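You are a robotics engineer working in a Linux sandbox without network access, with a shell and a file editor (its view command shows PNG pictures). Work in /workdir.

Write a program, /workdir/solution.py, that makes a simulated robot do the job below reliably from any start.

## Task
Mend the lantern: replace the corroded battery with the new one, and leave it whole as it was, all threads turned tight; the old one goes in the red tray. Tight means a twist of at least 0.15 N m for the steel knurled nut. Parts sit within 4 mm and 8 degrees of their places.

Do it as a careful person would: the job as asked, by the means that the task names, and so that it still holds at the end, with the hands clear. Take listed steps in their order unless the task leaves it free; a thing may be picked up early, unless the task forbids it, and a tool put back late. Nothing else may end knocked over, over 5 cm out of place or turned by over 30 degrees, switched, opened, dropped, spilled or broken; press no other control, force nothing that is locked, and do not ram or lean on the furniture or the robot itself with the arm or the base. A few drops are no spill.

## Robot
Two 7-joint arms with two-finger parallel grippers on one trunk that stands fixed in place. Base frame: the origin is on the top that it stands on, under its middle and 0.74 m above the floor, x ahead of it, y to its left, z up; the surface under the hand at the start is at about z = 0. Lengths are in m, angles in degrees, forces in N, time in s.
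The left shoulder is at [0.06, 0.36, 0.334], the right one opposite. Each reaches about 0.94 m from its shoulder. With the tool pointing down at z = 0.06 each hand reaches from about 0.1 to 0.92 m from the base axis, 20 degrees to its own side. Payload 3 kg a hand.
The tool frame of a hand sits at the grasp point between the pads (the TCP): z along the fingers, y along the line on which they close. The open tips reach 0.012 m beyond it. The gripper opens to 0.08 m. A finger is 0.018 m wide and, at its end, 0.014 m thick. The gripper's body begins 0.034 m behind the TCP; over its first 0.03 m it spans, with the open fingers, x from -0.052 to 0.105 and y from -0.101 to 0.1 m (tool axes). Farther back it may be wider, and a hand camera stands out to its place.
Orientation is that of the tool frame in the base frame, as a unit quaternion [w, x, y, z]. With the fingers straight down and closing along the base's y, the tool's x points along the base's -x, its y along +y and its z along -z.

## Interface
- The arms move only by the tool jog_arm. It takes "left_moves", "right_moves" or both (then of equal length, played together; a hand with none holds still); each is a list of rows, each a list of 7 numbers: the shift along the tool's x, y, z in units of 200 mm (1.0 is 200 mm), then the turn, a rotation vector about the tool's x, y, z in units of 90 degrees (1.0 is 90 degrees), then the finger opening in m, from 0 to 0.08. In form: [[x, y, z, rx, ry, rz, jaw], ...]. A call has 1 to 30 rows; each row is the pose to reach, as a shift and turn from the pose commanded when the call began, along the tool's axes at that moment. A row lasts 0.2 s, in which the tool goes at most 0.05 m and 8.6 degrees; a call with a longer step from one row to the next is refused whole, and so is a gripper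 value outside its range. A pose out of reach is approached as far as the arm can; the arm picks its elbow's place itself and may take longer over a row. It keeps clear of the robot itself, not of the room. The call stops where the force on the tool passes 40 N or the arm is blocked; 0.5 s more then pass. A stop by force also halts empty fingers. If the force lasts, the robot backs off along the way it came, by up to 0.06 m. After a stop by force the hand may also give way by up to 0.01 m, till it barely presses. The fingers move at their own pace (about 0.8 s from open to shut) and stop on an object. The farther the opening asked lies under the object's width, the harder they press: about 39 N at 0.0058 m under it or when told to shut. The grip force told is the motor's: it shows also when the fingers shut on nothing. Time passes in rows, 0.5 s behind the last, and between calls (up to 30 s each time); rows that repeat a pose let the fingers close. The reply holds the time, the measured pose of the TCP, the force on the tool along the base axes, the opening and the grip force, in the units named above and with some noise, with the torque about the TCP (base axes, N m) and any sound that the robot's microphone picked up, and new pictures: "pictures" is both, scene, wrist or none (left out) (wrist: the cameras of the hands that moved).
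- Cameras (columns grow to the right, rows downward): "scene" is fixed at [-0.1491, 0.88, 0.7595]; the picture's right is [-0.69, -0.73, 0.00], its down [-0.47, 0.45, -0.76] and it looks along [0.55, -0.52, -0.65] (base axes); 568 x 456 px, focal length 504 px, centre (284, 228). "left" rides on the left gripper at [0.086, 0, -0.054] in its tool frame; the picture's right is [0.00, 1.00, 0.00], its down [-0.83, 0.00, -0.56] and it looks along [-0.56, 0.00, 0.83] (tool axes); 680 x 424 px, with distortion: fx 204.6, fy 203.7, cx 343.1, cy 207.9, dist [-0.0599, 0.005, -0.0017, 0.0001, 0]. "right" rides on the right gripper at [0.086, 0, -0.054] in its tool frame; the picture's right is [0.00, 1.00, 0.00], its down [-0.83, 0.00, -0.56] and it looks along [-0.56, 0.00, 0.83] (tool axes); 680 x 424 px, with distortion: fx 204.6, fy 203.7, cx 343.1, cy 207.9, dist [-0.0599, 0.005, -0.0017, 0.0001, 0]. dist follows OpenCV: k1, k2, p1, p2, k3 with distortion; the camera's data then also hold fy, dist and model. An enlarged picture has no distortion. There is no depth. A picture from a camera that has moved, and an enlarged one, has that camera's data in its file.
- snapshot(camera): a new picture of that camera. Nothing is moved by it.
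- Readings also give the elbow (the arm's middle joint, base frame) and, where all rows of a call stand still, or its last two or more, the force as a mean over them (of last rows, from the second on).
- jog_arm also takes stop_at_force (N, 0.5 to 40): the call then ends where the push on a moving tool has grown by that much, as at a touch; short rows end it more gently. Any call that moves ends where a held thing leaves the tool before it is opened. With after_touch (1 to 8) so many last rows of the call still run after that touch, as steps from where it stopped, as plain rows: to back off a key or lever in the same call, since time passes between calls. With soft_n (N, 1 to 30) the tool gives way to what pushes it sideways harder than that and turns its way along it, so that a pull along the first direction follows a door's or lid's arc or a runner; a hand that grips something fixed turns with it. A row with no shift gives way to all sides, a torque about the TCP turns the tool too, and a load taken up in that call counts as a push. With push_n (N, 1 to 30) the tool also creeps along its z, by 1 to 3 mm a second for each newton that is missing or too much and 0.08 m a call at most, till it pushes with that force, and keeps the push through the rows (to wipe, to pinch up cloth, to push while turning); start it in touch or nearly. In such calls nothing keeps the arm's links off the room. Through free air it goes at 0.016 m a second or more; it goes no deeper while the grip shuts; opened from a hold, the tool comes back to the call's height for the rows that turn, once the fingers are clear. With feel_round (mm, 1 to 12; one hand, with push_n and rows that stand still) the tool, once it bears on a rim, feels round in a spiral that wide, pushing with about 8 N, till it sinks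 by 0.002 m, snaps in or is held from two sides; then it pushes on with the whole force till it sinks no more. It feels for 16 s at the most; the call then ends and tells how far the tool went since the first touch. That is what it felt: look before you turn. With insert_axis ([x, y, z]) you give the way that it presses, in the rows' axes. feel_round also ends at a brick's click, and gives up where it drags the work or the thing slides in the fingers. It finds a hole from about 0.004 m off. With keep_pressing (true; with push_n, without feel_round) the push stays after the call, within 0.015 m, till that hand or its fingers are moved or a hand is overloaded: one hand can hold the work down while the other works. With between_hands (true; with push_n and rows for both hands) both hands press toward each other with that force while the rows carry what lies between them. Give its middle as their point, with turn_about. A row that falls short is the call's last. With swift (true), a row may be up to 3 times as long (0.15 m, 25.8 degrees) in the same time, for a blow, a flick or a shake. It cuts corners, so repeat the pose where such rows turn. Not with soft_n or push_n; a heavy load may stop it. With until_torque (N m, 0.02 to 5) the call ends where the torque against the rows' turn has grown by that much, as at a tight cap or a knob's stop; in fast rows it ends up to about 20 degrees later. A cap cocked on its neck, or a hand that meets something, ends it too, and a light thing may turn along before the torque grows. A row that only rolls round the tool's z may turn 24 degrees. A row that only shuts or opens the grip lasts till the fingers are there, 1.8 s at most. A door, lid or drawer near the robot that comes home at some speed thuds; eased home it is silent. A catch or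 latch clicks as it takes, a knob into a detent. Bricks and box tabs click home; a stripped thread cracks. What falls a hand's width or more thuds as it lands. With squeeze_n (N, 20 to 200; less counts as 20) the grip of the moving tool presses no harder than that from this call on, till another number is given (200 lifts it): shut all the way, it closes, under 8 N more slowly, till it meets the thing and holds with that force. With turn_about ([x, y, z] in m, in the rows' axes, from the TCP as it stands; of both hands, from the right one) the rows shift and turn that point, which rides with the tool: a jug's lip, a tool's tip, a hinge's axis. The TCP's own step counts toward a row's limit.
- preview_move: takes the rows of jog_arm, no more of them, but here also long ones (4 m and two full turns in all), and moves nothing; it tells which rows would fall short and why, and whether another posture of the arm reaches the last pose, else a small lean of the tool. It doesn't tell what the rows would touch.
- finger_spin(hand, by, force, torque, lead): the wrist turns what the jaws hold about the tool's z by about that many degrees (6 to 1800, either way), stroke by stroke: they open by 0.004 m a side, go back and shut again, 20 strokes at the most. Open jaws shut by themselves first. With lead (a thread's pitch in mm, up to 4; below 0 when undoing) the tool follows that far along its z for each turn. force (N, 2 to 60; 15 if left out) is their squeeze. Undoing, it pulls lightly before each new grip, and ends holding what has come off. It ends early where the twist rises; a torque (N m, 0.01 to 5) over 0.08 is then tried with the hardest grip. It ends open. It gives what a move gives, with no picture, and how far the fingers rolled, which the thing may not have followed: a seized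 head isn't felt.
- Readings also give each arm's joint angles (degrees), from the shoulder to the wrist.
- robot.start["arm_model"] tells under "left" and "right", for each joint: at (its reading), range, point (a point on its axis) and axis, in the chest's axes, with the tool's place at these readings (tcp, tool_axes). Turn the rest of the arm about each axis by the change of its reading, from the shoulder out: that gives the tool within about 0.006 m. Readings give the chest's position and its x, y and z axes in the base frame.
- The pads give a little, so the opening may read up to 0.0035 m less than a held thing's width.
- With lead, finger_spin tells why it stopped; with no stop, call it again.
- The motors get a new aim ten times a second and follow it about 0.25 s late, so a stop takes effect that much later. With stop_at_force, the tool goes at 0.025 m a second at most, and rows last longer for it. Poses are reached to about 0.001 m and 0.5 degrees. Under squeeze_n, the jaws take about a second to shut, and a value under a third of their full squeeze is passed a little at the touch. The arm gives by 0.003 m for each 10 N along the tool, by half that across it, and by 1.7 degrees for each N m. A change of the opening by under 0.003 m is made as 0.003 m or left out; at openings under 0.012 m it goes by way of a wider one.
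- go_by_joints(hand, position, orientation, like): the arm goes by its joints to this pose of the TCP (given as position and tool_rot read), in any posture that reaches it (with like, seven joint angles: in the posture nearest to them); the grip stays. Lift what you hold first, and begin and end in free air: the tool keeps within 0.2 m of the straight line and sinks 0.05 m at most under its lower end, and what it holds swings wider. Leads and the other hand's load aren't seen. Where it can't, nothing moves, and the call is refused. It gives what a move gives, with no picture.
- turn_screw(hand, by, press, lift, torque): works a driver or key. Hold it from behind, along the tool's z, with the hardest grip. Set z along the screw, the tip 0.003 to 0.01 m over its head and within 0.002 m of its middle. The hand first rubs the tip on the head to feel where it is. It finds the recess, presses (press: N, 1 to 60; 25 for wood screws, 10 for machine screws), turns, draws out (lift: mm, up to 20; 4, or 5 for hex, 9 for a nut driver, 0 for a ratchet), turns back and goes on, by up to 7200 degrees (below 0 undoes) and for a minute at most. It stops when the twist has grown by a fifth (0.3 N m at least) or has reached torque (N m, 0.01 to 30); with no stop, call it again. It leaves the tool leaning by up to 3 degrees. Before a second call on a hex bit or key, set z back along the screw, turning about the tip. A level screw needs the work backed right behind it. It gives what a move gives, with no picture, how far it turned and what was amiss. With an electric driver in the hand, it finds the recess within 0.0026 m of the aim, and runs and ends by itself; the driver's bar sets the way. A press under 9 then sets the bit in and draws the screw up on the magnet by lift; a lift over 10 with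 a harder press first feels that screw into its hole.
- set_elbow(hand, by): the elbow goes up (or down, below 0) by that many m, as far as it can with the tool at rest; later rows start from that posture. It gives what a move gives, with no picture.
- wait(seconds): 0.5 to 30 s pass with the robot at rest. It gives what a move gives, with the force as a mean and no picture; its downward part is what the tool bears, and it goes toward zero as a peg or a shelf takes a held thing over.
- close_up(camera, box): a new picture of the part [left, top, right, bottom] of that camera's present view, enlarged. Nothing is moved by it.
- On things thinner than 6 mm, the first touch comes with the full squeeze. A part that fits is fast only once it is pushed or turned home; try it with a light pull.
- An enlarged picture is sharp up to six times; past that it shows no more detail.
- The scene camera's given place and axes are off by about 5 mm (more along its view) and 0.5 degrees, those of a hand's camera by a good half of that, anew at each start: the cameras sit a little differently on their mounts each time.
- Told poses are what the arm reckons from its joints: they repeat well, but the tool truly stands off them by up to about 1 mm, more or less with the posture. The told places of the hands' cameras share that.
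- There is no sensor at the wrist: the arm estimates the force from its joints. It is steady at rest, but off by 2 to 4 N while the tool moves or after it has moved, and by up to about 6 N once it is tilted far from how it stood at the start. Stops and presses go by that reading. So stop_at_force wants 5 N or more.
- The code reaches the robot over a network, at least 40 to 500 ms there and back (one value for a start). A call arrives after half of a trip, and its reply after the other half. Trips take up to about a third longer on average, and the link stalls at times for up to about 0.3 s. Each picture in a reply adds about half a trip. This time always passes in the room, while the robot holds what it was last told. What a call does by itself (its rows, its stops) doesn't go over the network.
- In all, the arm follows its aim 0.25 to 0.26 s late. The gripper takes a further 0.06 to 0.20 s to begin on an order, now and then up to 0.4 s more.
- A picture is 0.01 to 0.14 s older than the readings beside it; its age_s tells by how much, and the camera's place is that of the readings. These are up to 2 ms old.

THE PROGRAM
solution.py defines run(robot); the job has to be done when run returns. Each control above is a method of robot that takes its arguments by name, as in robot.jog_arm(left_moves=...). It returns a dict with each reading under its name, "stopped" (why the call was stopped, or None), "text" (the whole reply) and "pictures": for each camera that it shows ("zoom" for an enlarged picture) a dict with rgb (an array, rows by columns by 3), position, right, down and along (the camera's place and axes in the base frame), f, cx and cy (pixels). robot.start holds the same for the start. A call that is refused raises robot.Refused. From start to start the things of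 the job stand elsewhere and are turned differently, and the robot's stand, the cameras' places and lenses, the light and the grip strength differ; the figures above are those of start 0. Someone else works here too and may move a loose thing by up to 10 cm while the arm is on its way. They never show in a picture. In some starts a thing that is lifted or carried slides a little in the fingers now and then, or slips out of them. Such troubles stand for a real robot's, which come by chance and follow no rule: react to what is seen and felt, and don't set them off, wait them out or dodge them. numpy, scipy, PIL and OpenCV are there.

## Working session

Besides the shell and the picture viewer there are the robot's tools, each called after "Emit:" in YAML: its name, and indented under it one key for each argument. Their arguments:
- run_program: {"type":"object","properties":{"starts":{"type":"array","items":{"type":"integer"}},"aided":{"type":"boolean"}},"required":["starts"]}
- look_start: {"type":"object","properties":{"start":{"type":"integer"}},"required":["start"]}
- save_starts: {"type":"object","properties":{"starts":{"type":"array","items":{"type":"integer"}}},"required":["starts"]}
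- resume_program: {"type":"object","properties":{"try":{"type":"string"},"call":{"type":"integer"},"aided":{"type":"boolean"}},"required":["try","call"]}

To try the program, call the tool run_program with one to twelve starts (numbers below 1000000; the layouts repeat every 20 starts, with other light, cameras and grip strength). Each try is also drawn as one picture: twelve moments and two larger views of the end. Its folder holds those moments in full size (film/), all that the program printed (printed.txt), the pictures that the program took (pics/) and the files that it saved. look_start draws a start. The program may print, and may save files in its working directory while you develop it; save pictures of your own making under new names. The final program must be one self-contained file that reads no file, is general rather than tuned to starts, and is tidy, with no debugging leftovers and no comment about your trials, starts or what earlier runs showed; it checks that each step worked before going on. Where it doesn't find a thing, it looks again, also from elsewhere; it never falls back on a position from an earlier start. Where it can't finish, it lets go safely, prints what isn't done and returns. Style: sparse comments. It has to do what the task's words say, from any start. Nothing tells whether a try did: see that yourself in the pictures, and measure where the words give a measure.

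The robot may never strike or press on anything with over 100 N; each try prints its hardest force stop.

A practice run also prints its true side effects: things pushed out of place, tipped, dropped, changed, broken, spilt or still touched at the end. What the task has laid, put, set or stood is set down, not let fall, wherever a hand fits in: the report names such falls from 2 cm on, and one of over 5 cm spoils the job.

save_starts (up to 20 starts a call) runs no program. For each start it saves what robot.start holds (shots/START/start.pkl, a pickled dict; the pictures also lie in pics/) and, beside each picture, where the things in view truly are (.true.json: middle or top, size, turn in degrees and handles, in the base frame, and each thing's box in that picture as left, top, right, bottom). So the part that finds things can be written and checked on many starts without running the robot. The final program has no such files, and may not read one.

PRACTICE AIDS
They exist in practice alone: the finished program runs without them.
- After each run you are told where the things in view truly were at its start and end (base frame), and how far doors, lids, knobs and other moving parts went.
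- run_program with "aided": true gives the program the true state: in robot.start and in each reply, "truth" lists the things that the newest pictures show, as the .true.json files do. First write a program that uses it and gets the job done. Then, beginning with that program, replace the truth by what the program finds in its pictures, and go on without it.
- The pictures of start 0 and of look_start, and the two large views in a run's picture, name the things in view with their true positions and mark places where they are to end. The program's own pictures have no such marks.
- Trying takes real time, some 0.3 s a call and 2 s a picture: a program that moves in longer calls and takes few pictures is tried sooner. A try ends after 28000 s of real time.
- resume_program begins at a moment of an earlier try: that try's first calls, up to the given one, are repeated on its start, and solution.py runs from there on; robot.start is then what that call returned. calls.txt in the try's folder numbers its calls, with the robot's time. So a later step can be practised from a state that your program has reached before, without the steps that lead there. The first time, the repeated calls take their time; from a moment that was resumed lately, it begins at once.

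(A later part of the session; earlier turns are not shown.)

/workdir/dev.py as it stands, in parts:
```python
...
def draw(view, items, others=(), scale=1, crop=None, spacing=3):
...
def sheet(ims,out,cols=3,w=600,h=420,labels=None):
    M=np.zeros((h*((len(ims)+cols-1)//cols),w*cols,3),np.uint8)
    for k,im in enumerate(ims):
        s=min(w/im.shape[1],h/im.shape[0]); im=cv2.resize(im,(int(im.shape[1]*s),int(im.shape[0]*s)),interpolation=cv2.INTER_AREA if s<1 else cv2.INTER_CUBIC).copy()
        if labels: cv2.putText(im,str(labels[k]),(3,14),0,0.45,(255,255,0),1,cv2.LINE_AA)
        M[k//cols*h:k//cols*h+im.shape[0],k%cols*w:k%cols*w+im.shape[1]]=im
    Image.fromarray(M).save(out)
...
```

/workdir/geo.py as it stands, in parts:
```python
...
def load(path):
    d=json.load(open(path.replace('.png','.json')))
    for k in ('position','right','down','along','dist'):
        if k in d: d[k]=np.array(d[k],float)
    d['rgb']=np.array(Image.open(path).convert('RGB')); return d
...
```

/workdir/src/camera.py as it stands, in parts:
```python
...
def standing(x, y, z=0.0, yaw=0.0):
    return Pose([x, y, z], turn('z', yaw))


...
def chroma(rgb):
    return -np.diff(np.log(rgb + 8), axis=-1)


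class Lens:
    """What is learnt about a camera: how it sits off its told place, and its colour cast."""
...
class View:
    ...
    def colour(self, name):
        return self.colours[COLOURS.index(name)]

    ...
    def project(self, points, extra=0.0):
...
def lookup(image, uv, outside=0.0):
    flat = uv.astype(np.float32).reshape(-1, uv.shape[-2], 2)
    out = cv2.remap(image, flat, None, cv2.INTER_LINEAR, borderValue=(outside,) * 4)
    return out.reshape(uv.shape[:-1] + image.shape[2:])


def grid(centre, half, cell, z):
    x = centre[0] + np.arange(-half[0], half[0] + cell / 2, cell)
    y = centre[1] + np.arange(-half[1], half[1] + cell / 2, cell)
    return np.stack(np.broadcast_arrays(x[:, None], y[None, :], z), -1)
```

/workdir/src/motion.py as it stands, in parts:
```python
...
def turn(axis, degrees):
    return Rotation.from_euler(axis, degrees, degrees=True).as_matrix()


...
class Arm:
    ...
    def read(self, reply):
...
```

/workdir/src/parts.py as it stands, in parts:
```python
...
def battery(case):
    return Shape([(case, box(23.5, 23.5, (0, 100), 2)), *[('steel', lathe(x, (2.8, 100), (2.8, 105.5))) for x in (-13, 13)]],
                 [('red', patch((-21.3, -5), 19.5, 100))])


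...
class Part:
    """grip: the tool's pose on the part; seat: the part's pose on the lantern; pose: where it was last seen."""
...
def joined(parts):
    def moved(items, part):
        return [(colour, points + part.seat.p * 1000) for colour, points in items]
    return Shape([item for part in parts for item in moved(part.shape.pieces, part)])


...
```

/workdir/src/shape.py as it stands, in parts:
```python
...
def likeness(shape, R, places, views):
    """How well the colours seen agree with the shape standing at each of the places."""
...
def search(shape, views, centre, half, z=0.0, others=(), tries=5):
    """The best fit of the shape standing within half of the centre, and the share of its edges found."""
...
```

```bash
cd /workdir && cat src/parts.py src/bench.py src/dev.py dev.py t4.py solution.py | head -520
```

```text
STUD, STUD_TOP = 43, 0.147


def holes(colour, radius, z, xs=(-STUD, STUD)):
    return [(colour, ring(x, radius, z)[::-1]) for x in xs]


def lamp(*profile):
    return lathe(0, *profile)[:, [0, 2, 1]] * [1, -1, 1] + [0, 0, 40]


def battery(case):
    return Shape([(case, box(23.5, 23.5, (0, 100), 2)), *[('steel', lathe(x, (2.8, 100), (2.8, 105.5))) for x in (-13, 13)]],
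                 [('red', patch((-21.3, -5), 19.5, 100))])


BODY = Shape([('orange', box(52, 29, (0, 78))), ('orange', lamp((23.3, 29), (37.4, 61.3))),
              ('dark', lamp((39.7, 61.3), (39.7, 75.5))),
              *[('steel', lathe(x, (3, 78), (3, 146.2), (2.2, 147))) for x in (-STUD, STUD)]],
             [('dark', patch((-24.7, 24.7), 24.7, 78)), ('red', patch((-38.4, -28.2), 20.1, 78))])
BRIDGE = Shape([('green', box(48.5, 10, (0, 12)))],
               holes('green', 3.9, 12) + holes('green', 3.9, 12, (-12.5, 12.5))
               + [('orange', patch(x, 4, 12)) for x in ((-39.3, -18.2), (18.2, 39.3))])
HOOD = Shape([('orange', box(53, 29, (0, 47)))], holes('orange', 4.2, 47))
HANDLE = Shape([('dark', box(52, 12, (0, 6))), ('dark', box(6.7, 40, (0, 6))), ('dark', box(6.7, (33, 40), (6, 31))),
                ('dark', box(6.7, (-40, -33), (6, 31))), ('dark', box(8, 42, (30.5, 44), 3))], holes('dark', 3.7, 6))
NUT = Shape([('steel', lathe(0, (10.7, 0), (10.7, 14)))], holes('steel', 3.1, 14, (0,)))
TRAY = Shape([('red', np.vstack([box(65, 58, (0, 30)), box(58, 65, (0, 30)), box(63, 63, (0, 30))]))])


class Part:
    """grip: the tool's pose on the part; seat: the part's pose on the lantern; pose: where it was last seen."""

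    def __init__(self, name, shape, width=0.0, grip=(0.0, 0), seat=(0.0, 0.0), period=360):
        self.name, self.shape, self.width, self.period = name, shape, width, period
        self.grip = Pose(UP * grip[0], down(grip[1]))
        self.seat = standing(seat[0], 0, seat[1])
        self.opening = min(width + 0.022, 0.08)
        self.pose = None


def joined(parts):
    def moved(items, part):
        return [(colour, points + part.seat.p * 1000) for colour, points in items]
    return Shape([item for part in parts for item in moved(part.shape.pieces, part)])


def hand_shape(opening):
    y = opening * 500
    pad = box(9.5, (y, y + 14.5), (-9, 12))
    knuckle = np.vstack([box(9.5, (y + 4, y + 14.5), (-9, -8)), box(11, (y + 12, y + 26), (-24, -22))])
    root = box(12, (y + 2, y + 27), (-38, -23))
    fingers = [piece * [1, side, 1] for piece in (pad, knuckle, root) for side in (1, -1)]
    return Shape([('grey', piece) for piece in (*fingers, box((-30, 22), 100, (-90, -36)))])


def hand_points(opening):
    """The hand's underside in the tool frame."""
    y = opening / 2
    plates = [((0, s * (y + 0.007)), (0.009, 0.007), 0.012) for s in (1, -1)]
    plates += [((0, s * (y + 0.017)), (0.009, 0.009), -0.01) for s in (1, -1)]
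    plates += [((0, 0), (0.027, 0.103), -0.036), ((-0.04, 0), (0.012, 0.018), -0.045), ((0.085, 0), (0.028, 0.02), -0.043),
               ((0, 0), (0.045, 0.045), -0.09), ((-0.04, 0.04), (0.03, 0.03), -0.118), ((0, 0), (0.055, 0.055), -0.16),
               ((0, 0), (0.055, 0.055), -0.24)]
    spaced = [[np.linspace(c - h, c + h, int(h / 0.011) + 2) for c, h in zip(centre, half)] + [[z]]
              for centre, half, z in plates]
    return np.vstack([np.stack(np.meshgrid(*axes), -1).reshape(-1, 3) for axes in spaced])


class Bench:
    """Heights of all that stands on the bench, carved from where the pictures show its bare top."""
    CELL, LEVEL, TOP = 0.005, 0.01, 0.28

    def __init__(self, views, shoulder):
        self.cells = grid(shoulder[:2] + [0.3, 0.0], (0.36, 0.55), self.CELL, 0.0)
        self.height = np.full(self.cells.shape[:2], self.TOP, np.float32)
        bare = [cv2.morphologyEx(np.minimum(v.colour('bench') + v.colour('tape'), 1), cv2.MORPH_OPEN, np.ones((5, 5)))
                for v in views]
        for z in np.arange(self.TOP - self.LEVEL, -1e-6, -self.LEVEL):
            free = np.max([lookup(b, v.project(self.cells + UP * z)) for b, v in zip(bare, views)], 0) > 0.55
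            self.height[free] = z
        self.height[np.linalg.norm((self.cells - shoulder)[..., :2], axis=2) < 0.14] = self.LEVEL

    def index(self, points):
        ij = np.round((points[..., :2] - self.cells[0, 0, :2]) / self.CELL).astype(int)
        return tuple(np.moveaxis(np.clip(ij, 0, np.array(self.height.shape) - 1), -1, 0))

    def cover(self, shape, pose):
        height = np.zeros_like(self.height)
        for _, points in shape.pieces:
            corners = pose.place(points / 1000)
            piece = np.zeros_like(height)
            outline = cv2.convexHull(np.stack(self.index(corners)[::-1], -1).astype(np.int32))
            cv2.fillConvexPoly(piece, outline, float(corners[:, 2].max()))
            height = np.maximum(height, piece)
        return height

    def forget(self, shape, pose):
        """Take a known thing out of the map, with the rim that it hid."""
        cover = self.cover(shape, pose)
        self.height[ndimage.distance_transform_edt(cover == 0) * self.CELL < 0.012 + 0.1 * cover.max()] = 0

    def room(self, things):
        """A function that tells how far each point is from anything as high as itself."""
        height = np.max([self.height, *[self.cover(*thing) for thing in things]], 0)
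        levels = np.arange(0, self.TOP + 3 * self.LEVEL, self.LEVEL)
        gaps = np.array([cv2.distanceTransform((height <= max(z - 0.006, 0.001)).astype(np.uint8), cv2.DIST_L2, 5)
                         for z in levels]).clip(0, 40) * self.CELL

        def gap(points):
            level = np.clip(points[..., 2] / self.LEVEL, 0, len(levels) - 1).astype(int)
            return gaps[(level, *self.index(points))]
        return gap

import pickle, json, time
def truth(rep, name):
    return [t for t in rep.get('truth', []) if t['name'] == name]
def note(rep):
    for l in rep['text'].split('\n'):
        if not l.startswith(('time','left_','right_','chest')) and 'joints allow' not in l: print('    |', l)
def show(s, tag=''):
    print(tag, 't=%.1f' % s.reply['time'], 'p', s.p.round(4), 'yaw %.1f' % yaw_of(s.R), 'tilt %.1f' % np.degrees(np.arccos(min(1,-s.R[2,2]))), 'f', s.force, 'tq', s.torque, 'w', s.width, 'g', s.reply[s.hand+'_grip_force'], 'J', s.reply[s.hand+'_joint angles'], 'STOP', s.reply['stopped'])
    note(s.reply)
LOG = []
def keep(tag, rep, pic):
    LOG.append(dict(tag=tag, pic=pic, rep={k: v for k, v in rep.items() if k != 'pictures'}))
def dump():
    pickle.dump(LOG, open('log.pkl', 'wb'))
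import json, pickle, glob, sys, time
for f in ('motion','camera','shape','parts','bench'): exec(open(f'/workdir/src/{f}.py').read())
from PIL import Image
np.set_printoptions(precision=4,suppress=True,linewidth=200)
def loadpic(path):
    d=json.load(open(path.replace('.png','.json'))); d['rgb']=np.array(Image.open(path).convert('RGB')); return d
def draw(view, items, others=(), scale=1, crop=None, spacing=3):
    im=cv2.resize(view.rgb.astype(np.uint8),None,fx=scale,fy=scale,interpolation=cv2.INTER_CUBIC)
    allp=[]
    for shape,pose in items:
        P,_,_=shape.outline(pose,view,spacing,[*others,*[i for i in items if i[0] is not shape or i[1] is not pose]])
        uv=(view.project(P)+0.5)*scale-0.5; allp.append(uv)
        for u,v in uv: cv2.circle(im,(int(round(u*8)),int(round(v*8))),4,(0,255,255),-1,cv2.LINE_AA,3)
    if crop:
        a=np.vstack(allp)
        if len(a):
            lo=np.maximum(a.min(0)-crop,0).astype(int); hi=(a.max(0)+crop).astype(int); im=im[lo[1]:hi[1],lo[0]:hi[0]]
    return im
def sheet(ims,out,cols=3,w=600,h=420,labels=None):
    M=np.zeros((h*((len(ims)+cols-1)//cols),w*cols,3),np.uint8)
    for k,im in enumerate(ims):
        s=min(w/im.shape[1],h/im.shape[0]); im=cv2.resize(im,(int(im.shape[1]*s),int(im.shape[0]*s)),interpolation=cv2.INTER_AREA if s<1 else cv2.INTER_CUBIC).copy()
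        if labels: cv2.putText(im,str(labels[k]),(3,14),0,0.45,(255,255,0),1,cv2.LINE_AA)
        M[k//cols*h:k//cols*h+im.shape[0],k%cols*w:k%cols*w+im.shape[1]]=im
    Image.fromarray(M).save(out)
def onto(shape,P):
    d=shape.b-shape.a; t=np.clip(np.einsum('pek,ek->pe',P[:,None]-shape.a,d)/np.sum(d*d,1),0,1)
    Q=shape.a+t[...,None]*d; k=np.argmin(np.sum((Q-P[:,None])**2,2),1); return Q[np.arange(len(P)),k]
def dimfit(make,dims,free,groups,calibrate=True,stages=(0.002,0.002,0.001,0.001,0.0005,0.0005,0,0),sig=3.0):
    """groups: [pose,views,doubt,others]"""
    dims=dict(dims); nd=len(free); mounts=[]
    for g in groups:
        if not any(g[1][0].lens.mount is m for m in mounts): mounts.append(g[1][0].lens.mount)
    for reach in stages:
        S=make(**dims); Sd=[make(**{**dims,k:dims[k]+0.05}) for k in free]
        prior=np.concatenate([np.full(nd,sig)]+[MOUNT if calibrate else np.full(6,1e-9)]*len(mounts)+[g[2] for g in groups]); n=len(prior)
        H=np.eye(n); gr=np.zeros(n); st=[]
        for gi,(pose,views,doubt,others) in enumerate(groups):
            mi=[i for i,m in enumerate(mounts) if m is views[0].lens.mount][0]
            for v in views:
                scale=v.focal[0]/np.linalg.norm(pose.place(S.corners.mean(0))-v.camera().p); span=int(np.clip(reach*scale,2,30))
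                P,ac,ti=S.outline(pose,v,3,others(pose) if callable(others) else others)
                if len(P)<5: continue
                uv=v.project(P); off,w=nearest_edges(v,uv,ac,ti,span); Pl=pose.local(P)
                J=np.zeros((len(P),n))
                for k in range(nd): J[:,k]=np.sum((v.project(pose.place(onto(Sd[k],Pl)))-uv)*ac,1)/0.05
                for k,d in enumerate(np.eye(6)*1e-5):
                    J[:,nd+6*mi+k]=np.sum((v.project(P,d)-uv)*ac,1)*1e5
                    J[:,nd+6*len(mounts)+6*gi+k]=np.sum((v.project(pose.nudged(d).place(Pl))-uv)*ac,1)*1e5
                J*=prior; W=w/(1+(off/(0.35*span))**2)/span
                H+=J.T@(J*W[:,None]); gr+=J.T@(off*W); st.append((round(float(np.mean((w>0)&(abs(off)<1))),2),round(float(np.median(abs(off[w>0]))),2)))
        step=np.linalg.solve(H,gr)*prior
        for k,name in enumerate(free): dims[name]+=step[k]
        for mi,m in enumerate(mounts): m+=step[nd+6*mi:nd+6*mi+6]
        for gi,g in enumerate(groups): o=nd+6*len(mounts)+6*gi; g[0]=g[0].nudged(step[o:o+6])
    sd=np.sqrt(np.diag(np.linalg.inv(H)))*prior
    print({k:(round(float(dims[k]),2),round(float(sd[i]),2)) for i,k in enumerate(free)}); print(st)
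    for m in mounts: print('mount',m)
    for g in groups: print('  pose',g[0].p,round(g[0].yaw,2),round(g[0].tilt,2))
    return dims
exec(open('dev.py').read())
P=[Part('body',BODY),Part('hood',HOOD,seat=(0,.078)),Part('handle',HANDLE,seat=(0,.125)),Part('nut',NUT,seat=(-.043,.131)),Part('nut',NUT,seat=(.043,.131))]
WHOLE=joined(P); NEW=battery('grey')
ims=[]; S=np.array([0.06,0.36,0.334])
for s in (1,2,5,8,9,14,15,17,18,19):
    log=pickle.load(open(f'runs/011_start{s}/log.pkl','rb')); lens=Lens()
    V=[View(e['pic'],lens) for e in log if e['tag'] in ('A','B','C')]
    ch=np.vstack([lookup(chroma(v.smooth),v.project(grid((0.3,0.4),(0.15,0.3),0.005,0.)),np.nan).reshape(-1,2) for v in V])
    lens.cast=np.nanmedian(ch,0)-BENCH
    T={t['name']:t for e in log for t in e['rep']['truth']}
    out=[]; things=[]
    for n,sh in (('lantern hood',WHOLE),('new battery',NEW),('red tray',TRAY)):
        t=time.time(); pose,share=search(sh,V[:2],(0.25,0.42),(0.2,0.33))
        if pose is None: out.append(n+' none'); continue
        if sh is WHOLE:
            pose,share=fit(sh,pose,V,reach=0.006,calibrate=True)
        e=(pose.p[:2]-T[n]['centre'][:2])*1000
        out.append(f"{e.round(1)} {wrap(pose.yaw-T[n]['yaw'],90 if sh is TRAY else 360):.1f} sh {share:.2f} lk {likeness(sh,pose.R,pose.p[None],V[:2])[0]:.2f} t {time.time()-t:.1f}"); things.append((sh,pose))
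    print(s,' | '.join(out),lens.mount*1000)
    b=Bench(V,S)
    h0=b.height.copy()
    for t in things: b.forget(*t)
    h=np.max([b.height,*[b.cover(*t) for t in things]],0)
    for hh in (h0,h):
        im=cv2.applyColorMap(np.uint8(np.sqrt(hh/0.28)*255),cv2.COLORMAP_TURBO)[::-1,::-1,::-1]; ims.append(np.ascontiguousarray(im))
sheet(ims,'v/m.png',4,442,290)
import cv2
import numpy as np
from scipy import ndimage
from scipy.optimize import least_squares
from scipy.spatial.transform import Rotation

UP = np.array([0.0, 0.0, 1.0])
DOWN = np.diag([-1.0, 1.0, -1.0])


class Trouble(Exception):
    pass


def turn(axis, degrees):
    return Rotation.from_euler(axis, degrees, degrees=True).as_matrix()


def down(yaw, pitch=0.0):
    """Fingers down, hand camera looking toward yaw; pitch leans the wrist that way too."""
    return turn('z', yaw) @ turn('y', pitch) @ DOWN


def wrap(angle, period=360.0):
    return (angle + period / 2) % period - period / 2


def heading(v):
    return float(np.degrees(np.arctan2(v[1], v[0])))


def yaw_of(R):
    return heading([R[1, 1], -R[0, 1]])


def rotvec(R):
    return Rotation.from_matrix(R).as_rotvec()


def spin(v):
    return Rotation.from_rotvec(v).as_matrix()


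class Arm:
    def __init__(self, robot, hand):
        self.robot, self.hand, self.jaw = robot, hand, 0.08
        model = robot.start['arm_model'][hand]
        self.shoulder = np.add(robot.start['chest position'], model['point'][0])
        self.roll_middle = -45.0 if hand == 'left' else 45.0
        self.read(robot.start)

    def read(self, reply):
        w, x, y, z = reply[self.hand + '_tool_rot']
        self.R = Rotation.from_quat([x, y, z, w]).as_matrix()
        self.p = np.array(reply[self.hand + '_position'], float)
        self.force = np.array(reply[self.hand + '_ft_force'], float)
        self.torque = np.array(reply[self.hand + '_ft_torque'], float)
        self.width = reply[self.hand + '_width']
        self.reply = reply
        return reply

    def roll(self, p, yaw):
        """The last joint's turn away from the middle of its range."""
        return wrap(yaw - heading(p - self.shoulder) - self.roll_middle)

    def row(self, p, R, jaw):
        shift = self.R.T @ (p - self.p) / 0.2
        return [*shift.tolist(), *(rotvec(self.R.T @ R) / (np.pi / 2)).tolist(), float(jaw)]

    def jog(self, rows, **options):
        return self.read(self.robot.jog_arm(**{self.hand + '_moves': rows}, **options))

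    def line(self, p0, R0, p1, R1, arc):
        """Pose as a function of 0..1; with arc, the way leads round the shoulder."""
        a0, a1 = heading(p0 - self.shoulder), heading(p1 - self.shoulder)
        r0, r1 = np.hypot(*(p0 - self.shoulder)[:2]), np.hypot(*(p1 - self.shoulder)[:2])
        y0, y1 = yaw_of(R0), yaw_of(R1)
        sweep = self.roll(p1, y1) - self.roll(p0, y0) + a1 - a0
        lean = turn('z', -y0) @ R0
        change = rotvec(lean.T @ turn('z', -y1) @ R1)

        def pose(t):
            p = p0 + (p1 - p0) * t
            if arc:
                a = np.radians(a0 + (a1 - a0) * t)
                p[:2] = self.shoulder[:2] + (r0 + (r1 - r0) * t) * np.array([np.cos(a), np.sin(a)])
            return p, turn('z', y0 + sweep * t) @ lean @ spin(change * t)
        return pose

    def steps(self, goals, step, arc):
        poses, (p0, R0) = [], (self.p, self.R)
        for p1, R1 in goals:
            pose = self.line(p0, R0, np.array(p1, float), R1, arc)
            a, b = pose(0.0), pose(0.01)
            c, d = pose(0.99), pose(1.0)
            length = 100 * max(np.linalg.norm(b[0] - a[0]), np.linalg.norm(d[0] - c[0]))
            angle = 100 * np.degrees(np.linalg.norm(rotvec(a[1].T @ b[1])))
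            n = max(1, int(np.ceil(max(length / step, angle / min(8.0, step * 270)))))
            poses += [pose(k / n) for k in range(1, n + 1)]
            p0, R0 = poses[-1]
        return poses

    def follow(self, goals, jaw=None, step=0.04, arc=False, **options):
        """Go through the poses; returns why the arm stopped, or None."""
        self.jaw = self.jaw if jaw is None else jaw
        poses = self.steps(goals, step, arc)
        for k in range(0, len(poses), 30):
            stopped = self.jog([self.row(p, R, self.jaw) for p, R in poses[k:k + 30]], **options)['stopped']
            if stopped:
                return stopped
        return None

    def go(self, p, R=None, **options):
        return self.follow([(p, self.R if R is None else R)], **options)

import pickle, json, time
def truth(rep, name):
    return [t for t in rep.get('truth', []) if t['name'] == name]
def note(rep):
    for l in rep['text'].split('\n'):
        if not l.startswith(('time','left_','right_','chest')) and 'joints allow' not in l: print('    |', l)
def show(s, tag=''):
    print(tag, 't=%.1f' % s.reply['time'], 'p', s.p.round(4), 'yaw %.1f' % yaw_of(s.R), 'tilt %.1f' % np.degrees(np.arccos(min(1,-s.R[2,2]))), 'f', s.force, 'tq', s.torque, 'w', s.width, 'g', s.reply[s.hand+'_grip_force'], 'J', s.reply[s.hand+'_joint angles'], 'STOP', s.reply['stopped'])
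    note(s.reply)
LOG = []
def keep(tag, rep, pic):
    LOG.append(dict(tag=tag, pic=pic, rep={k: v for k, v in rep.items() if k != 'pictures'}))
def dump():
    pickle.dump(LOG, open('log.pkl', 'wb'))

def run(robot):
    L, Rr = Arm(robot, 'left'), Arm(robot, 'right')
    T = {}
    def see(arm, tag):
        rep = arm.reply
        keep(tag, rep, rep['pictures'][arm.hand])
        for t in rep['truth']:
            if t['name'] in ('lantern hood', 'new battery', 'red tray'):
                c = t['centre'] + [t['yaw']]
                if T.get(t['name']) != c: print(tag, rep['time'], t['name'], c)
                T[t['name']] = c
    see(L, 'startL'); see(Rr, 'startR'); keep('scene', robot.start, robot.start['pictures']['scene'])
    t0 = time.time()
    for tag, p, R in [('A', (0.34, 0.58, 0.33), down(30, 25)), ('B', (0.36, 0.30, 0.33), down(-15, 25)), ('C', (0.47, 0.40, 0.36), down(-175))]:
        L.go(p, R, arc=True, pictures='wrist'); show(L, tag); see(L, tag)
    L.go((0.34, 0.58, 0.36), down(0), arc=True); show(L)
    Rr.go((0.34, 0.10, 0.30), down(60, 15), arc=True, pictures='wrist'); show(Rr, 'D'); see(Rr, 'D')
    print('real', time.time() - t0)
    b = T['new battery']
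    for k in range(4):
        yaw = wrap(b[3] + 90 * k)
        p = np.array([b[0], b[1], 0.09])
        if abs(Rr.roll(p, yaw)) > 155: continue
        poses = Rr.steps([(p + [0, 0, 0.13], down(yaw))], 0.04, True)
        poses = poses[::3] + [(p + [0, 0, h], down(yaw)) for h in (0.13, 0.1, 0.07, 0.04, 0.02, 0)]
        t0 = time.time()
        rep = robot.preview_move(right_moves=[Rr.row(p, R, 0.07) for p, R in poses])
        print('battery', b, 'yaw', yaw, len(poses), 'rows', round(time.time() - t0, 1), {k: v for k, v in rep.items() if k != 'truth' and not k.startswith(('left', 'right', 'chest'))})
    Rr.go((0.45, -0.12, 0.40), down(30), arc=True); show(Rr)
    L.go((0.37, 0.41, 0.30), down(0, 25), arc=True); show(L)
    b = T['lantern hood']
    for pitch in (15, 25, 35):
        p = np.array([b[0], b[1], 0.162]); yaw = b[3] + 90
        poses = [(p + [0, 0, h], down(yaw, pitch)) for h in (0.08, 0.06, 0.04, 0.02, 0)]
        rep = robot.preview_move(left_moves=[L.row(p, R, 0.04) for p, R in poses])
        print('handle', b, 'pitch', pitch, rep['text'])
    dump()
```

View /workdir/start0/pics/000_scene.png

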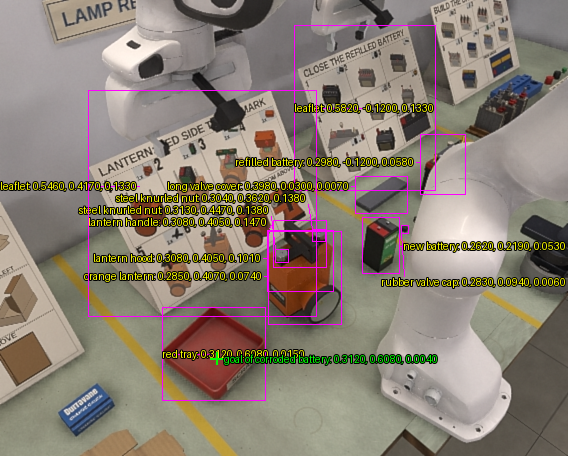

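```bash
cd /workdir && cat src/base0.py && cat t5.py && ls runs runs/011_start1 && python3 -c "
import pickle
log=pickle.load(open('runs/011_start1/log.pkl','rb'))
for e in log: print(e['tag'], [t['name'] for t in e['rep']['truth']])
for t in log[2]['rep']['truth']: print(t)
print(log[3]['rep']['text'])
"
```

```text
import numpy as np, cv2, pickle, time
from scipy.spatial.transform import Rotation as Rot

def quat_R(q):
    return Rot.from_quat([q[1], q[2], q[3], q[0]]).as_matrix()
def R_quat(R):
    q = Rot.from_matrix(R).as_quat(); return [q[3], q[0], q[1], q[2]]
def Rz(d): return Rot.from_euler('z', d, degrees=True).as_matrix()
def Ry(d): return Rot.from_euler('y', d, degrees=True).as_matrix()
def Rx(d): return Rot.from_euler('x', d, degrees=True).as_matrix()
DOWN = np.diag([-1., 1., -1.])
def down(yaw=0., pitch=0.):
    return Rz(yaw) @ Ry(pitch) @ DOWN

class Arm:
    def __init__(s, robot, hand):
        s.r, s.h = robot, hand
        s.take(robot.start); s.jaw = 0.08
    def take(s, rep):
        s.rep = rep
        s.p = np.array(rep[s.h + '_position'], float); s.R = quat_R(rep[s.h + '_tool_rot'])
        s.f = np.array(rep[s.h + '_ft_force']); s.t = np.array(rep[s.h + '_ft_torque']); s.w = rep[s.h + '_width']
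        return rep
    def rows(s, poses, jaw):
        out = []
        for p, R in poses:
            d = s.R.T @ (p - s.p) / 0.2
            r = Rot.from_matrix(s.R.T @ R).as_rotvec(degrees=True) / 90
            out.append([*map(float, d), *map(float, r), float(jaw)])
        return out
    def go(s, p=None, R=None, jaw=None, step=0.04, astep=8, hold=0, **kw):
        p = s.p if p is None else np.array(p, float); R = s.R if R is None else R
        if jaw is not None: s.jaw = jaw
        while True:
            rv = Rot.from_matrix(s.R.T @ R).as_rotvec()
            n = max(1, int(np.ceil(max(np.linalg.norm(p - s.p) / step, np.degrees(np.linalg.norm(rv)) / astep))))
            poses = [(s.p + (p - s.p) * k / n, s.R @ Rot.from_rotvec(rv * k / n).as_matrix()) for k in range(1, n + 1)]
            poses += [poses[-1]] * hold
            rep = s.take(s.r.jog_arm(**{s.h + '_moves': s.rows(poses[:30], s.jaw)}, **kw))
            if len(poses) <= 30 or rep['stopped']: return rep
    def show(s, tag=''):
        print(tag, 't=%.1f' % s.rep['time'], 'p', s.p.round(4), 'yaw %.1f' % np.degrees(np.arctan2(-s.R[0,1], s.R[1,1])), 'f', s.f, 'tq', s.t, 'w', s.w, 'g', s.rep[s.h+'_grip_force'], 'J', s.rep[s.h+'_joint angles'], 'STOP', s.rep['stopped'])

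def truth(rep, name):
    return [t for t in rep['truth'] if t['name'] == name]
def tshow(rep):
    for t in rep['truth']:
        if any(k in t['name'] for k in ('lantern', 'nut', 'contact', 'new bat', 'corroded', 'bar', 'board', 'bridge')) or t['name'] not in KNOWN:
            print('     ', t['name'], t.get('centre'), t.get('size'), t.get('yaw'), t.get('tilt'), t.get('foot_top_z'))
KNOWN = {'scrap tray','leaflet','long valve cover','red tray','refilled battery','rubber valve cap','red bolt carton','blue gauge carton','flat brown box inner wall','flat brown box right front ear','flat brown box wall top','flat brown box left front ear'}
def note(rep):
    for l in rep['text'].split('\n'):
        if not l.startswith(('time','left_','right_','chest')) and 'joints allow' not in l: print('    |', l)

def strokes(L, p, yaw, n, sign=1, amp=38, lead=0.001, opening=0.029):
    a0 = yaw - sign * amp
    p = np.array(p, float)
    L.go(p, down(a0), jaw=opening)
    while n > 0:
        L.p, L.R = p.copy(), down(a0)
        rows = []
        for s in range(min(3, n)):
            rows += L.rows([(p, down(a0))], 0.0)
            for j in (1, 2, 3, 4):
                p = p + [0, 0, sign * lead * amp / 2 / 360]
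                rows += L.rows([(p, down(a0 + sign * amp / 2 * j))], 0.0)
            rows += L.rows([(p, down(a0 + sign * amp * 2))], opening)
            for j in (3, 2, 1, 0):
                rows += L.rows([(p, down(a0 + sign * amp / 2 * j))], opening)
        n -= 3
        rep = L.take(L.r.jog_arm(**{L.h + '_moves': rows})); L.show(n); note(rep)
    return rep
exec(open('dev.py').read())
P=[Part('body',BODY),Part('hood',HOOD,seat=(0,.078)),Part('handle',HANDLE,seat=(0,.125)),Part('nut',NUT,seat=(-.043,.131)),Part('nut',NUT,seat=(.043,.131))]
WHOLE=joined(P); NEW=battery('grey')
ims=[]
for s in (1,8):
    log=pickle.load(open(f'runs/011_start{s}/log.pkl','rb')); lens=Lens()
    for e in log:
        if e['tag'] not in 'ABC': continue
        v=View(e['pic'],lens); T={t['name']:t for e in log for t in e['rep']['truth']}
        print(s,e['tag'],e['pic'].get('age_s'),e['pic']['position'],e['rep']['left_position'])
        ims.append(draw(v,[(sh,standing(*T[n]['centre'][:2],0,T[n]['yaw'])) for n,sh in (('lantern hood',WHOLE),('new battery',NEW),('red tray',TRAY))],scale=3,crop=40,spacing=2))
sheet(ims,'v/m.png',3,600,420)
runs:
002_start0
003_start0
004_start0
005_start0
006_start0
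007_start0
008_start0
009_start0
010_start0
011_start1
011_start14
011_start15
011_start17
011_start18
011_start19
011_start2
011_start5
011_start8
011_start9

runs/011_start1:
calls.txt
film
film.png
log.pkl
pics
printed.txt
solution.py
startL ['orange lantern', 'new battery', 'lantern hood', 'lantern handle', 'steel knurled nut', 'steel knurled nut', 'scrap tray', 'leaflet', 'leaflet', 'long valve cover', 'red bolt carton', 'rubber valve cap', 'rubber valve cap', 'rubber valve cap', 'refilled battery', 'red tray']
startR ['orange lantern', 'new battery', 'lantern hood', 'lantern handle', 'steel knurled nut', 'steel knurled nut', 'scrap tray', 'leaflet', 'leaflet', 'long valve cover', 'red bolt carton', 'rubber valve cap', 'rubber valve cap', 'rubber valve cap', 'refilled battery', 'red tray']
scene ['orange lantern', 'new battery', 'lantern hood', 'lantern handle', 'steel knurled nut', 'steel knurled nut', 'scrap tray', 'leaflet', 'leaflet', 'long valve cover', 'red bolt carton', 'rubber valve cap', 'rubber valve cap', 'rubber valve cap', 'refilled battery', 'red tray']
A ['orange lantern', 'new battery', 'lantern hood', 'lantern handle', 'steel knurled nut', 'steel knurled nut', 'scrap tray', 'red tray', 'leaflet', 'long valve cover', 'leaflet', 'blue gauge carton', 'flat brown box inner wall', 'flat brown box right front ear', 'rubber valve cap', 'rubber valve cap']
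B ['orange lantern', 'new battery', 'lantern hood', 'lantern handle', 'steel knurled nut', 'steel knurled nut', 'scrap tray', 'red bolt carton', 'leaflet', 'leaflet', 'long valve cover', 'rubber valve cap', 'rubber valve cap', 'rubber valve cap', 'rubber valve cap', 'refilled battery']
C ['orange lantern', 'new battery', 'lantern hood', 'lantern handle', 'steel knurled nut', 'steel knurled nut', 'scrap tray', 'leaflet', 'leaflet', 'long valve cover', 'red bolt carton', 'rubber valve cap', 'rubber valve cap', 'rubber valve cap', 'refilled battery', 'rubber valve cap']
D ['orange lantern', 'new battery', 'lantern hood', 'lantern handle', 'steel knurled nut', 'steel knurled nut', 'scrap tray', 'rubber valve cap', 'rubber valve cap', 'long valve cover', 'rubber valve cap', 'rubber valve cap', 'rubber valve cap', 'rubber valve cap', 'refilled battery', 'red bolt carton']
{'name': 'orange lantern', 'centre': [0.231, 0.401, 0.074], 'size': [0.104, 0.104, 0.147], 'yaw': -83.0, 'tilt': 0, 'foot_top_z': [0.0, 0.147]}
{'name': 'new battery', 'centre': [0.337, 0.326, 0.053], 'size': [0.047, 0.047, 0.106], 'yaw': -90.0, 'tilt': 0, 'foot_top_z': [0.0, 0.106]}
{'name': 'lantern hood', 'centre': [0.254, 0.403, 0.101], 'size': [0.106, 0.058, 0.047], 'yaw': -83.0, 'tilt': 0, 'foot_top_z': [0.078, 0.125]}
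{'name': 'lantern handle', 'centre': [0.254, 0.403, 0.147], 'size': [0.104, 0.084, 0.044], 'yaw': -83.0, 'tilt': 0, 'foot_top_z': [0.125, 0.169]}
{'name': 'steel knurled nut', 'centre': [0.248, 0.446, 0.138], 'size': [0.022, 0.022, 0.014], 'yaw': -83.0, 'tilt': 0, 'foot_top_z': [0.131, 0.145]}
{'name': 'steel knurled nut', 'centre': [0.259, 0.361, 0.138], 'size': [0.022, 0.022, 0.014], 'yaw': -83.0, 'tilt': 0, 'foot_top_z': [0.131, 0.145]}
{'name': 'scrap tray', 'top': [0.235, 0.641, 0.004], 'size': [0.124, 0.124], 'yaw': -67.0}
{'name': 'leaflet', 'centre': [0.607, 0.409, 0.133], 'size': [0.42, 0.193, 0.265], 'yaw': -94.0, 'tilt': 0, 'foot_top_z': [0.0, 0.265]}
{'name': 'leaflet', 'centre': [0.582, -0.12, 0.133], 'size': [0.42, 0.193, 0.265], 'yaw': -90.0, 'tilt': 0, 'foot_top_z': [0.0, 0.265]}
{'name': 'long valve cover', 'centre': [0.398, 0.03, 0.007], 'size': [0.147, 0.044, 0.015], 'yaw': -90.0, 'tilt': 0, 'foot_top_z': [0.0, 0.015]}
{'name': 'red bolt carton', 'centre': [0.408, 0.284, 0.01], 'size': [0.055, 0.036, 0.019], 'yaw': -98.0, 'tilt': 0, 'foot_top_z': [0.0, 0.019]}
{'name': 'rubber valve cap', 'centre': [0.283, 0.094, 0.006], 'size': [0.014, 0.014, 0.011], 'yaw': -90.0, 'tilt': 0, 'foot_top_z': [0.0, 0.011]}
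{'name': 'rubber valve cap', 'centre': [0.283, 0.048, 0.006], 'size': [0.014, 0.014, 0.011], 'yaw': -90.0, 'tilt': 0, 'foot_top_z': [0.0, 0.011]}
{'name': 'rubber valve cap', 'centre': [0.283, 0.002, 0.006], 'size': [0.014, 0.014, 0.011], 'yaw': -90.0, 'tilt': 0, 'foot_top_z': [0.0, 0.011]}
{'name': 'refilled battery', 'centre': [0.298, -0.12, 0.058], 'size': [0.15, 0.087, 0.115], 'yaw': -90.0, 'tilt': 0, 'foot_top_z': [0.0, 0.115]}
{'name': 'red tray', 'centre': [0.235, 0.641, 0.015], 'size': [0.13, 0.13, 0.03], 'yaw': -67.0, 'tilt': 0, 'foot_top_z': [0.0, 0.03]}
time: 1.6
left_position: [0.34, 0.5796, 0.3303]
left_tool_rot: [-0.208, -0.256, 0.942, -0.056]
left_ft_force: [1.4, 0.8, 0.9]
left_ft_torque: [0.08, 0.07, 0.03]
left_width: 0.08
left_grip_force: 0.0
left_joint angles: [-30.4, -17.5, -5.7, 135.1, -3.9, 87.2, -4.1]
left_elbow: [0.0409, 0.3589, 0.66]
right_position: [0.4781, 0.0831, 0.3717]
right_tool_rot: [0.0, -0.001, 1.0, 0.0]
right_ft_force: [0.3, 0.0, -0.3]
right_ft_torque: [-0.03, 0.05, 0.01]
right_width: 0.08
right_grip_force: 0.0
right_joint angles: [42.1, 9.3, 4.9, 100.8, -0.8, 70.0, 47.2]
right_elbow: [0.153, -0.266, 0.6329]
left joints allow a turn about the tool's z of: [210.0, -130.0]
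chest position: [-0.0001, -0.0, 0.3338]
chest axes: [[1.0, 0.0, -0.0001], [0.0, 1.0, 0.0], [0.0001, 0.0, 1.0]]
```

```bash
cd /workdir && cat > t6.py <<'E'
exec(open('dev.py').read())
P=[Part('body',BODY),Part('hood',HOOD,seat=(0,.078)),Part('handle',HANDLE,seat=(0,.125)),Part('nut',NUT,seat=(-.043,.131)),Part('nut',NUT,seat=(.043,.131))]
WHOLE=joined(P); NEW=battery('grey')
s=1
log=pickle.load(open(f'runs/011_start{s}/log.pkl','rb')); lens=Lens()
V=[View(e['pic'],lens) for e in log if e['tag'] in ('A','B','C')]
ch=np.vstack([lookup(chroma(v.smooth),v.project(grid((0.3,0.4),(0.15,0.3),0.005,0.)),np.nan).reshape(-1,2) for v in V])
lens.cast=np.nanmedian(ch,0)-BENCH
print(lens.cast)
T={t['name']:t for e in log for t in e['rep']['truth']}
tp=standing(*T['lantern hood']['centre'][:2],0,T['lantern hood']['yaw'])
print('truth',tp.p,tp.yaw)
for reach in (0.004,0.008):
  for vs in (V[:1],V[1:2],V[:2],V):
    p,sh=fit(WHOLE,tp,vs,reach=reach); print(reach,len(vs),p.p,p.yaw,sh)
p,sh=search(WHOLE,V[:2],(0.25,0.42),(0.2,0.33)); print(p.p,p.yaw,sh)
ims=[draw(v,[(WHOLE,tp)],scale=4,crop=40,spacing=2) for v in V]+[draw(v,[(WHOLE,p)],scale=4,crop=40,spacing=2) for v in V]
sheet(ims,'v/m.png',3,600,500)
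E
python3 t6.py
```

```text
[0.0263 0.0075]
truth [0.254 0.403 0.   ] -83.0
0.004 1 [ 0.2563  0.4052 -0.    ] -83.27275065970875 0.670967741934041
0.004 1 [ 0.2558  0.4001 -0.    ] -83.0945088180042 0.7668997668979792
0.004 2 [ 0.2556  0.4049 -0.    ] -83.21125684995405 0.6065022421517864
0.004 3 [ 0.2555  0.4045 -0.    ] -83.20888199048825 0.5840630472849526
0.008 1 [ 0.2563  0.4052 -0.    ] -83.27994908517903 0.6831896551709414
0.008 1 [ 0.2558  0.4001 -0.    ] -83.07560543457878 0.7569444444426923
0.008 2 [ 0.2556  0.4046 -0.    ] -83.13186002887792 0.5896860986540474
0.008 3 [ 0.2555  0.4044 -0.    ] -83.18869731032717 0.5809273840764821
[0.258  0.4151 0.    ] -71.13679165072806 0.288888888888551
```

View /workdir/v/m.png

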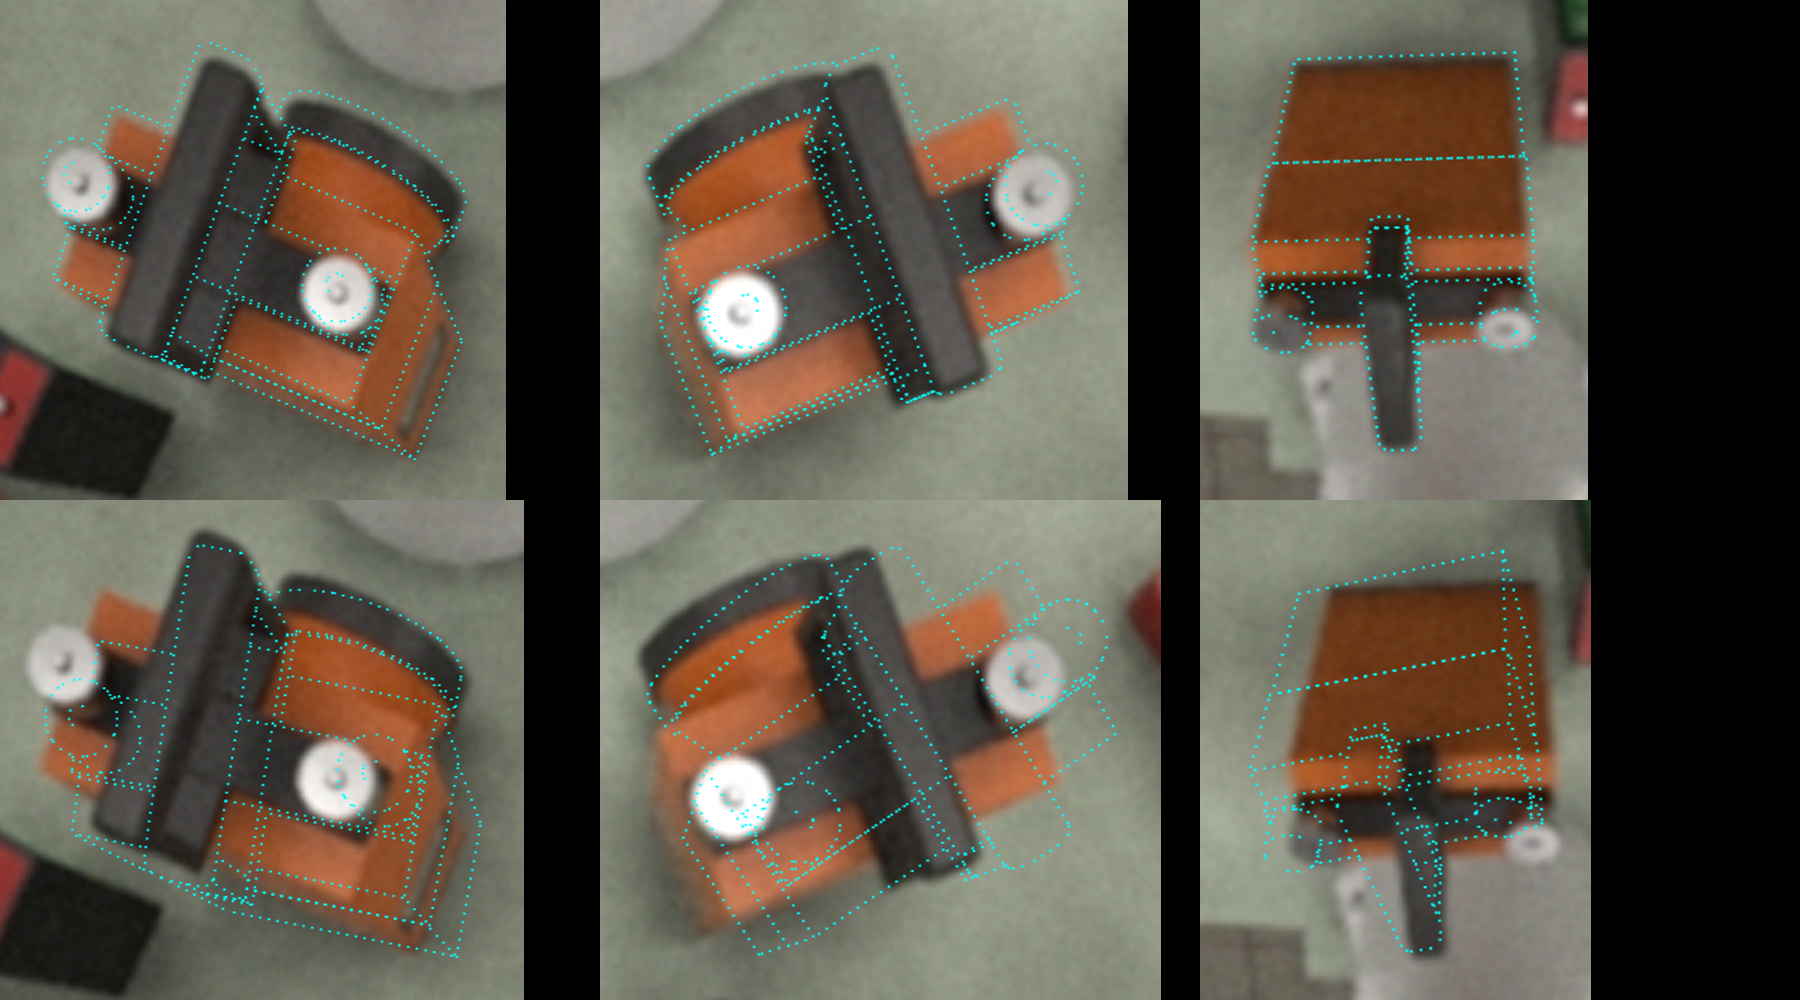

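```bash
cd /workdir && cat >> t6.py <<'E'
pl=grid(tp.p,(0.016,0.016),0.004,0.)
for yaw in (-96,-84,-72):
    print(yaw); print(likeness(WHOLE,turn('z',yaw),pl.reshape(-1,3),V[:2]).reshape(pl.shape[:2]).round(2))
ims=[]
for v in V[:2]:
    for k in ('orange','red','dark','steel','grey','bench'):
        ims.append(np.repeat(np.uint8(v.colour(k)*255)[...,None],3,2))
sheet(ims,'v/m.png',3,600,375)
E
python3 t6.py | tail -31
```

```text
[0.258  0.4151 0.    ] -71.13679165072806 0.288888888888551
-96
[[0.2  0.23 0.25 0.27 0.27 0.28 0.26 0.25 0.23]
 [0.26 0.29 0.32 0.34 0.34 0.33 0.31 0.29 0.27]
 [0.31 0.35 0.39 0.42 0.42 0.4  0.36 0.33 0.31]
 [0.36 0.42 0.46 0.48 0.49 0.47 0.43 0.4  0.35]
 [0.38 0.44 0.49 0.5  0.5  0.48 0.43 0.4  0.34]
 [0.37 0.42 0.48 0.48 0.48 0.46 0.43 0.38 0.32]
 [0.33 0.39 0.44 0.45 0.45 0.42 0.38 0.34 0.3 ]
 [0.29 0.33 0.37 0.38 0.38 0.36 0.33 0.31 0.26]
 [0.26 0.28 0.32 0.32 0.32 0.32 0.28 0.28 0.24]]
-84
[[0.18 0.2  0.21 0.25 0.25 0.25 0.23 0.21 0.21]
 [0.2  0.24 0.28 0.31 0.31 0.32 0.3  0.29 0.23]
 [0.26 0.32 0.37 0.42 0.43 0.44 0.42 0.36 0.3 ]
 [0.34 0.41 0.48 0.53 0.56 0.56 0.51 0.46 0.39]
 [0.4  0.48 0.55 0.61 0.65 0.63 0.57 0.5  0.41]
 [0.43 0.49 0.56 0.58 0.61 0.57 0.52 0.45 0.38]
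 [0.37 0.41 0.47 0.48 0.51 0.48 0.46 0.4  0.34]
 [0.3  0.35 0.39 0.39 0.4  0.36 0.35 0.3  0.27]
 [0.24 0.26 0.29 0.29 0.3  0.27 0.27 0.25 0.23]]
-72
[[0.21 0.22 0.25 0.28 0.29 0.28 0.28 0.24 0.22]
 [0.25 0.29 0.32 0.34 0.36 0.34 0.34 0.3  0.25]
 [0.28 0.32 0.36 0.4  0.44 0.42 0.41 0.37 0.31]
 [0.31 0.38 0.46 0.48 0.51 0.5  0.48 0.43 0.36]
 [0.34 0.39 0.47 0.48 0.51 0.52 0.51 0.46 0.41]
 [0.34 0.39 0.46 0.49 0.51 0.52 0.49 0.46 0.41]
 [0.31 0.38 0.43 0.47 0.47 0.47 0.44 0.4  0.36]
 [0.27 0.33 0.36 0.39 0.39 0.38 0.37 0.34 0.33]
 [0.24 0.28 0.31 0.34 0.34 0.33 0.33 0.3  0.28]]
```

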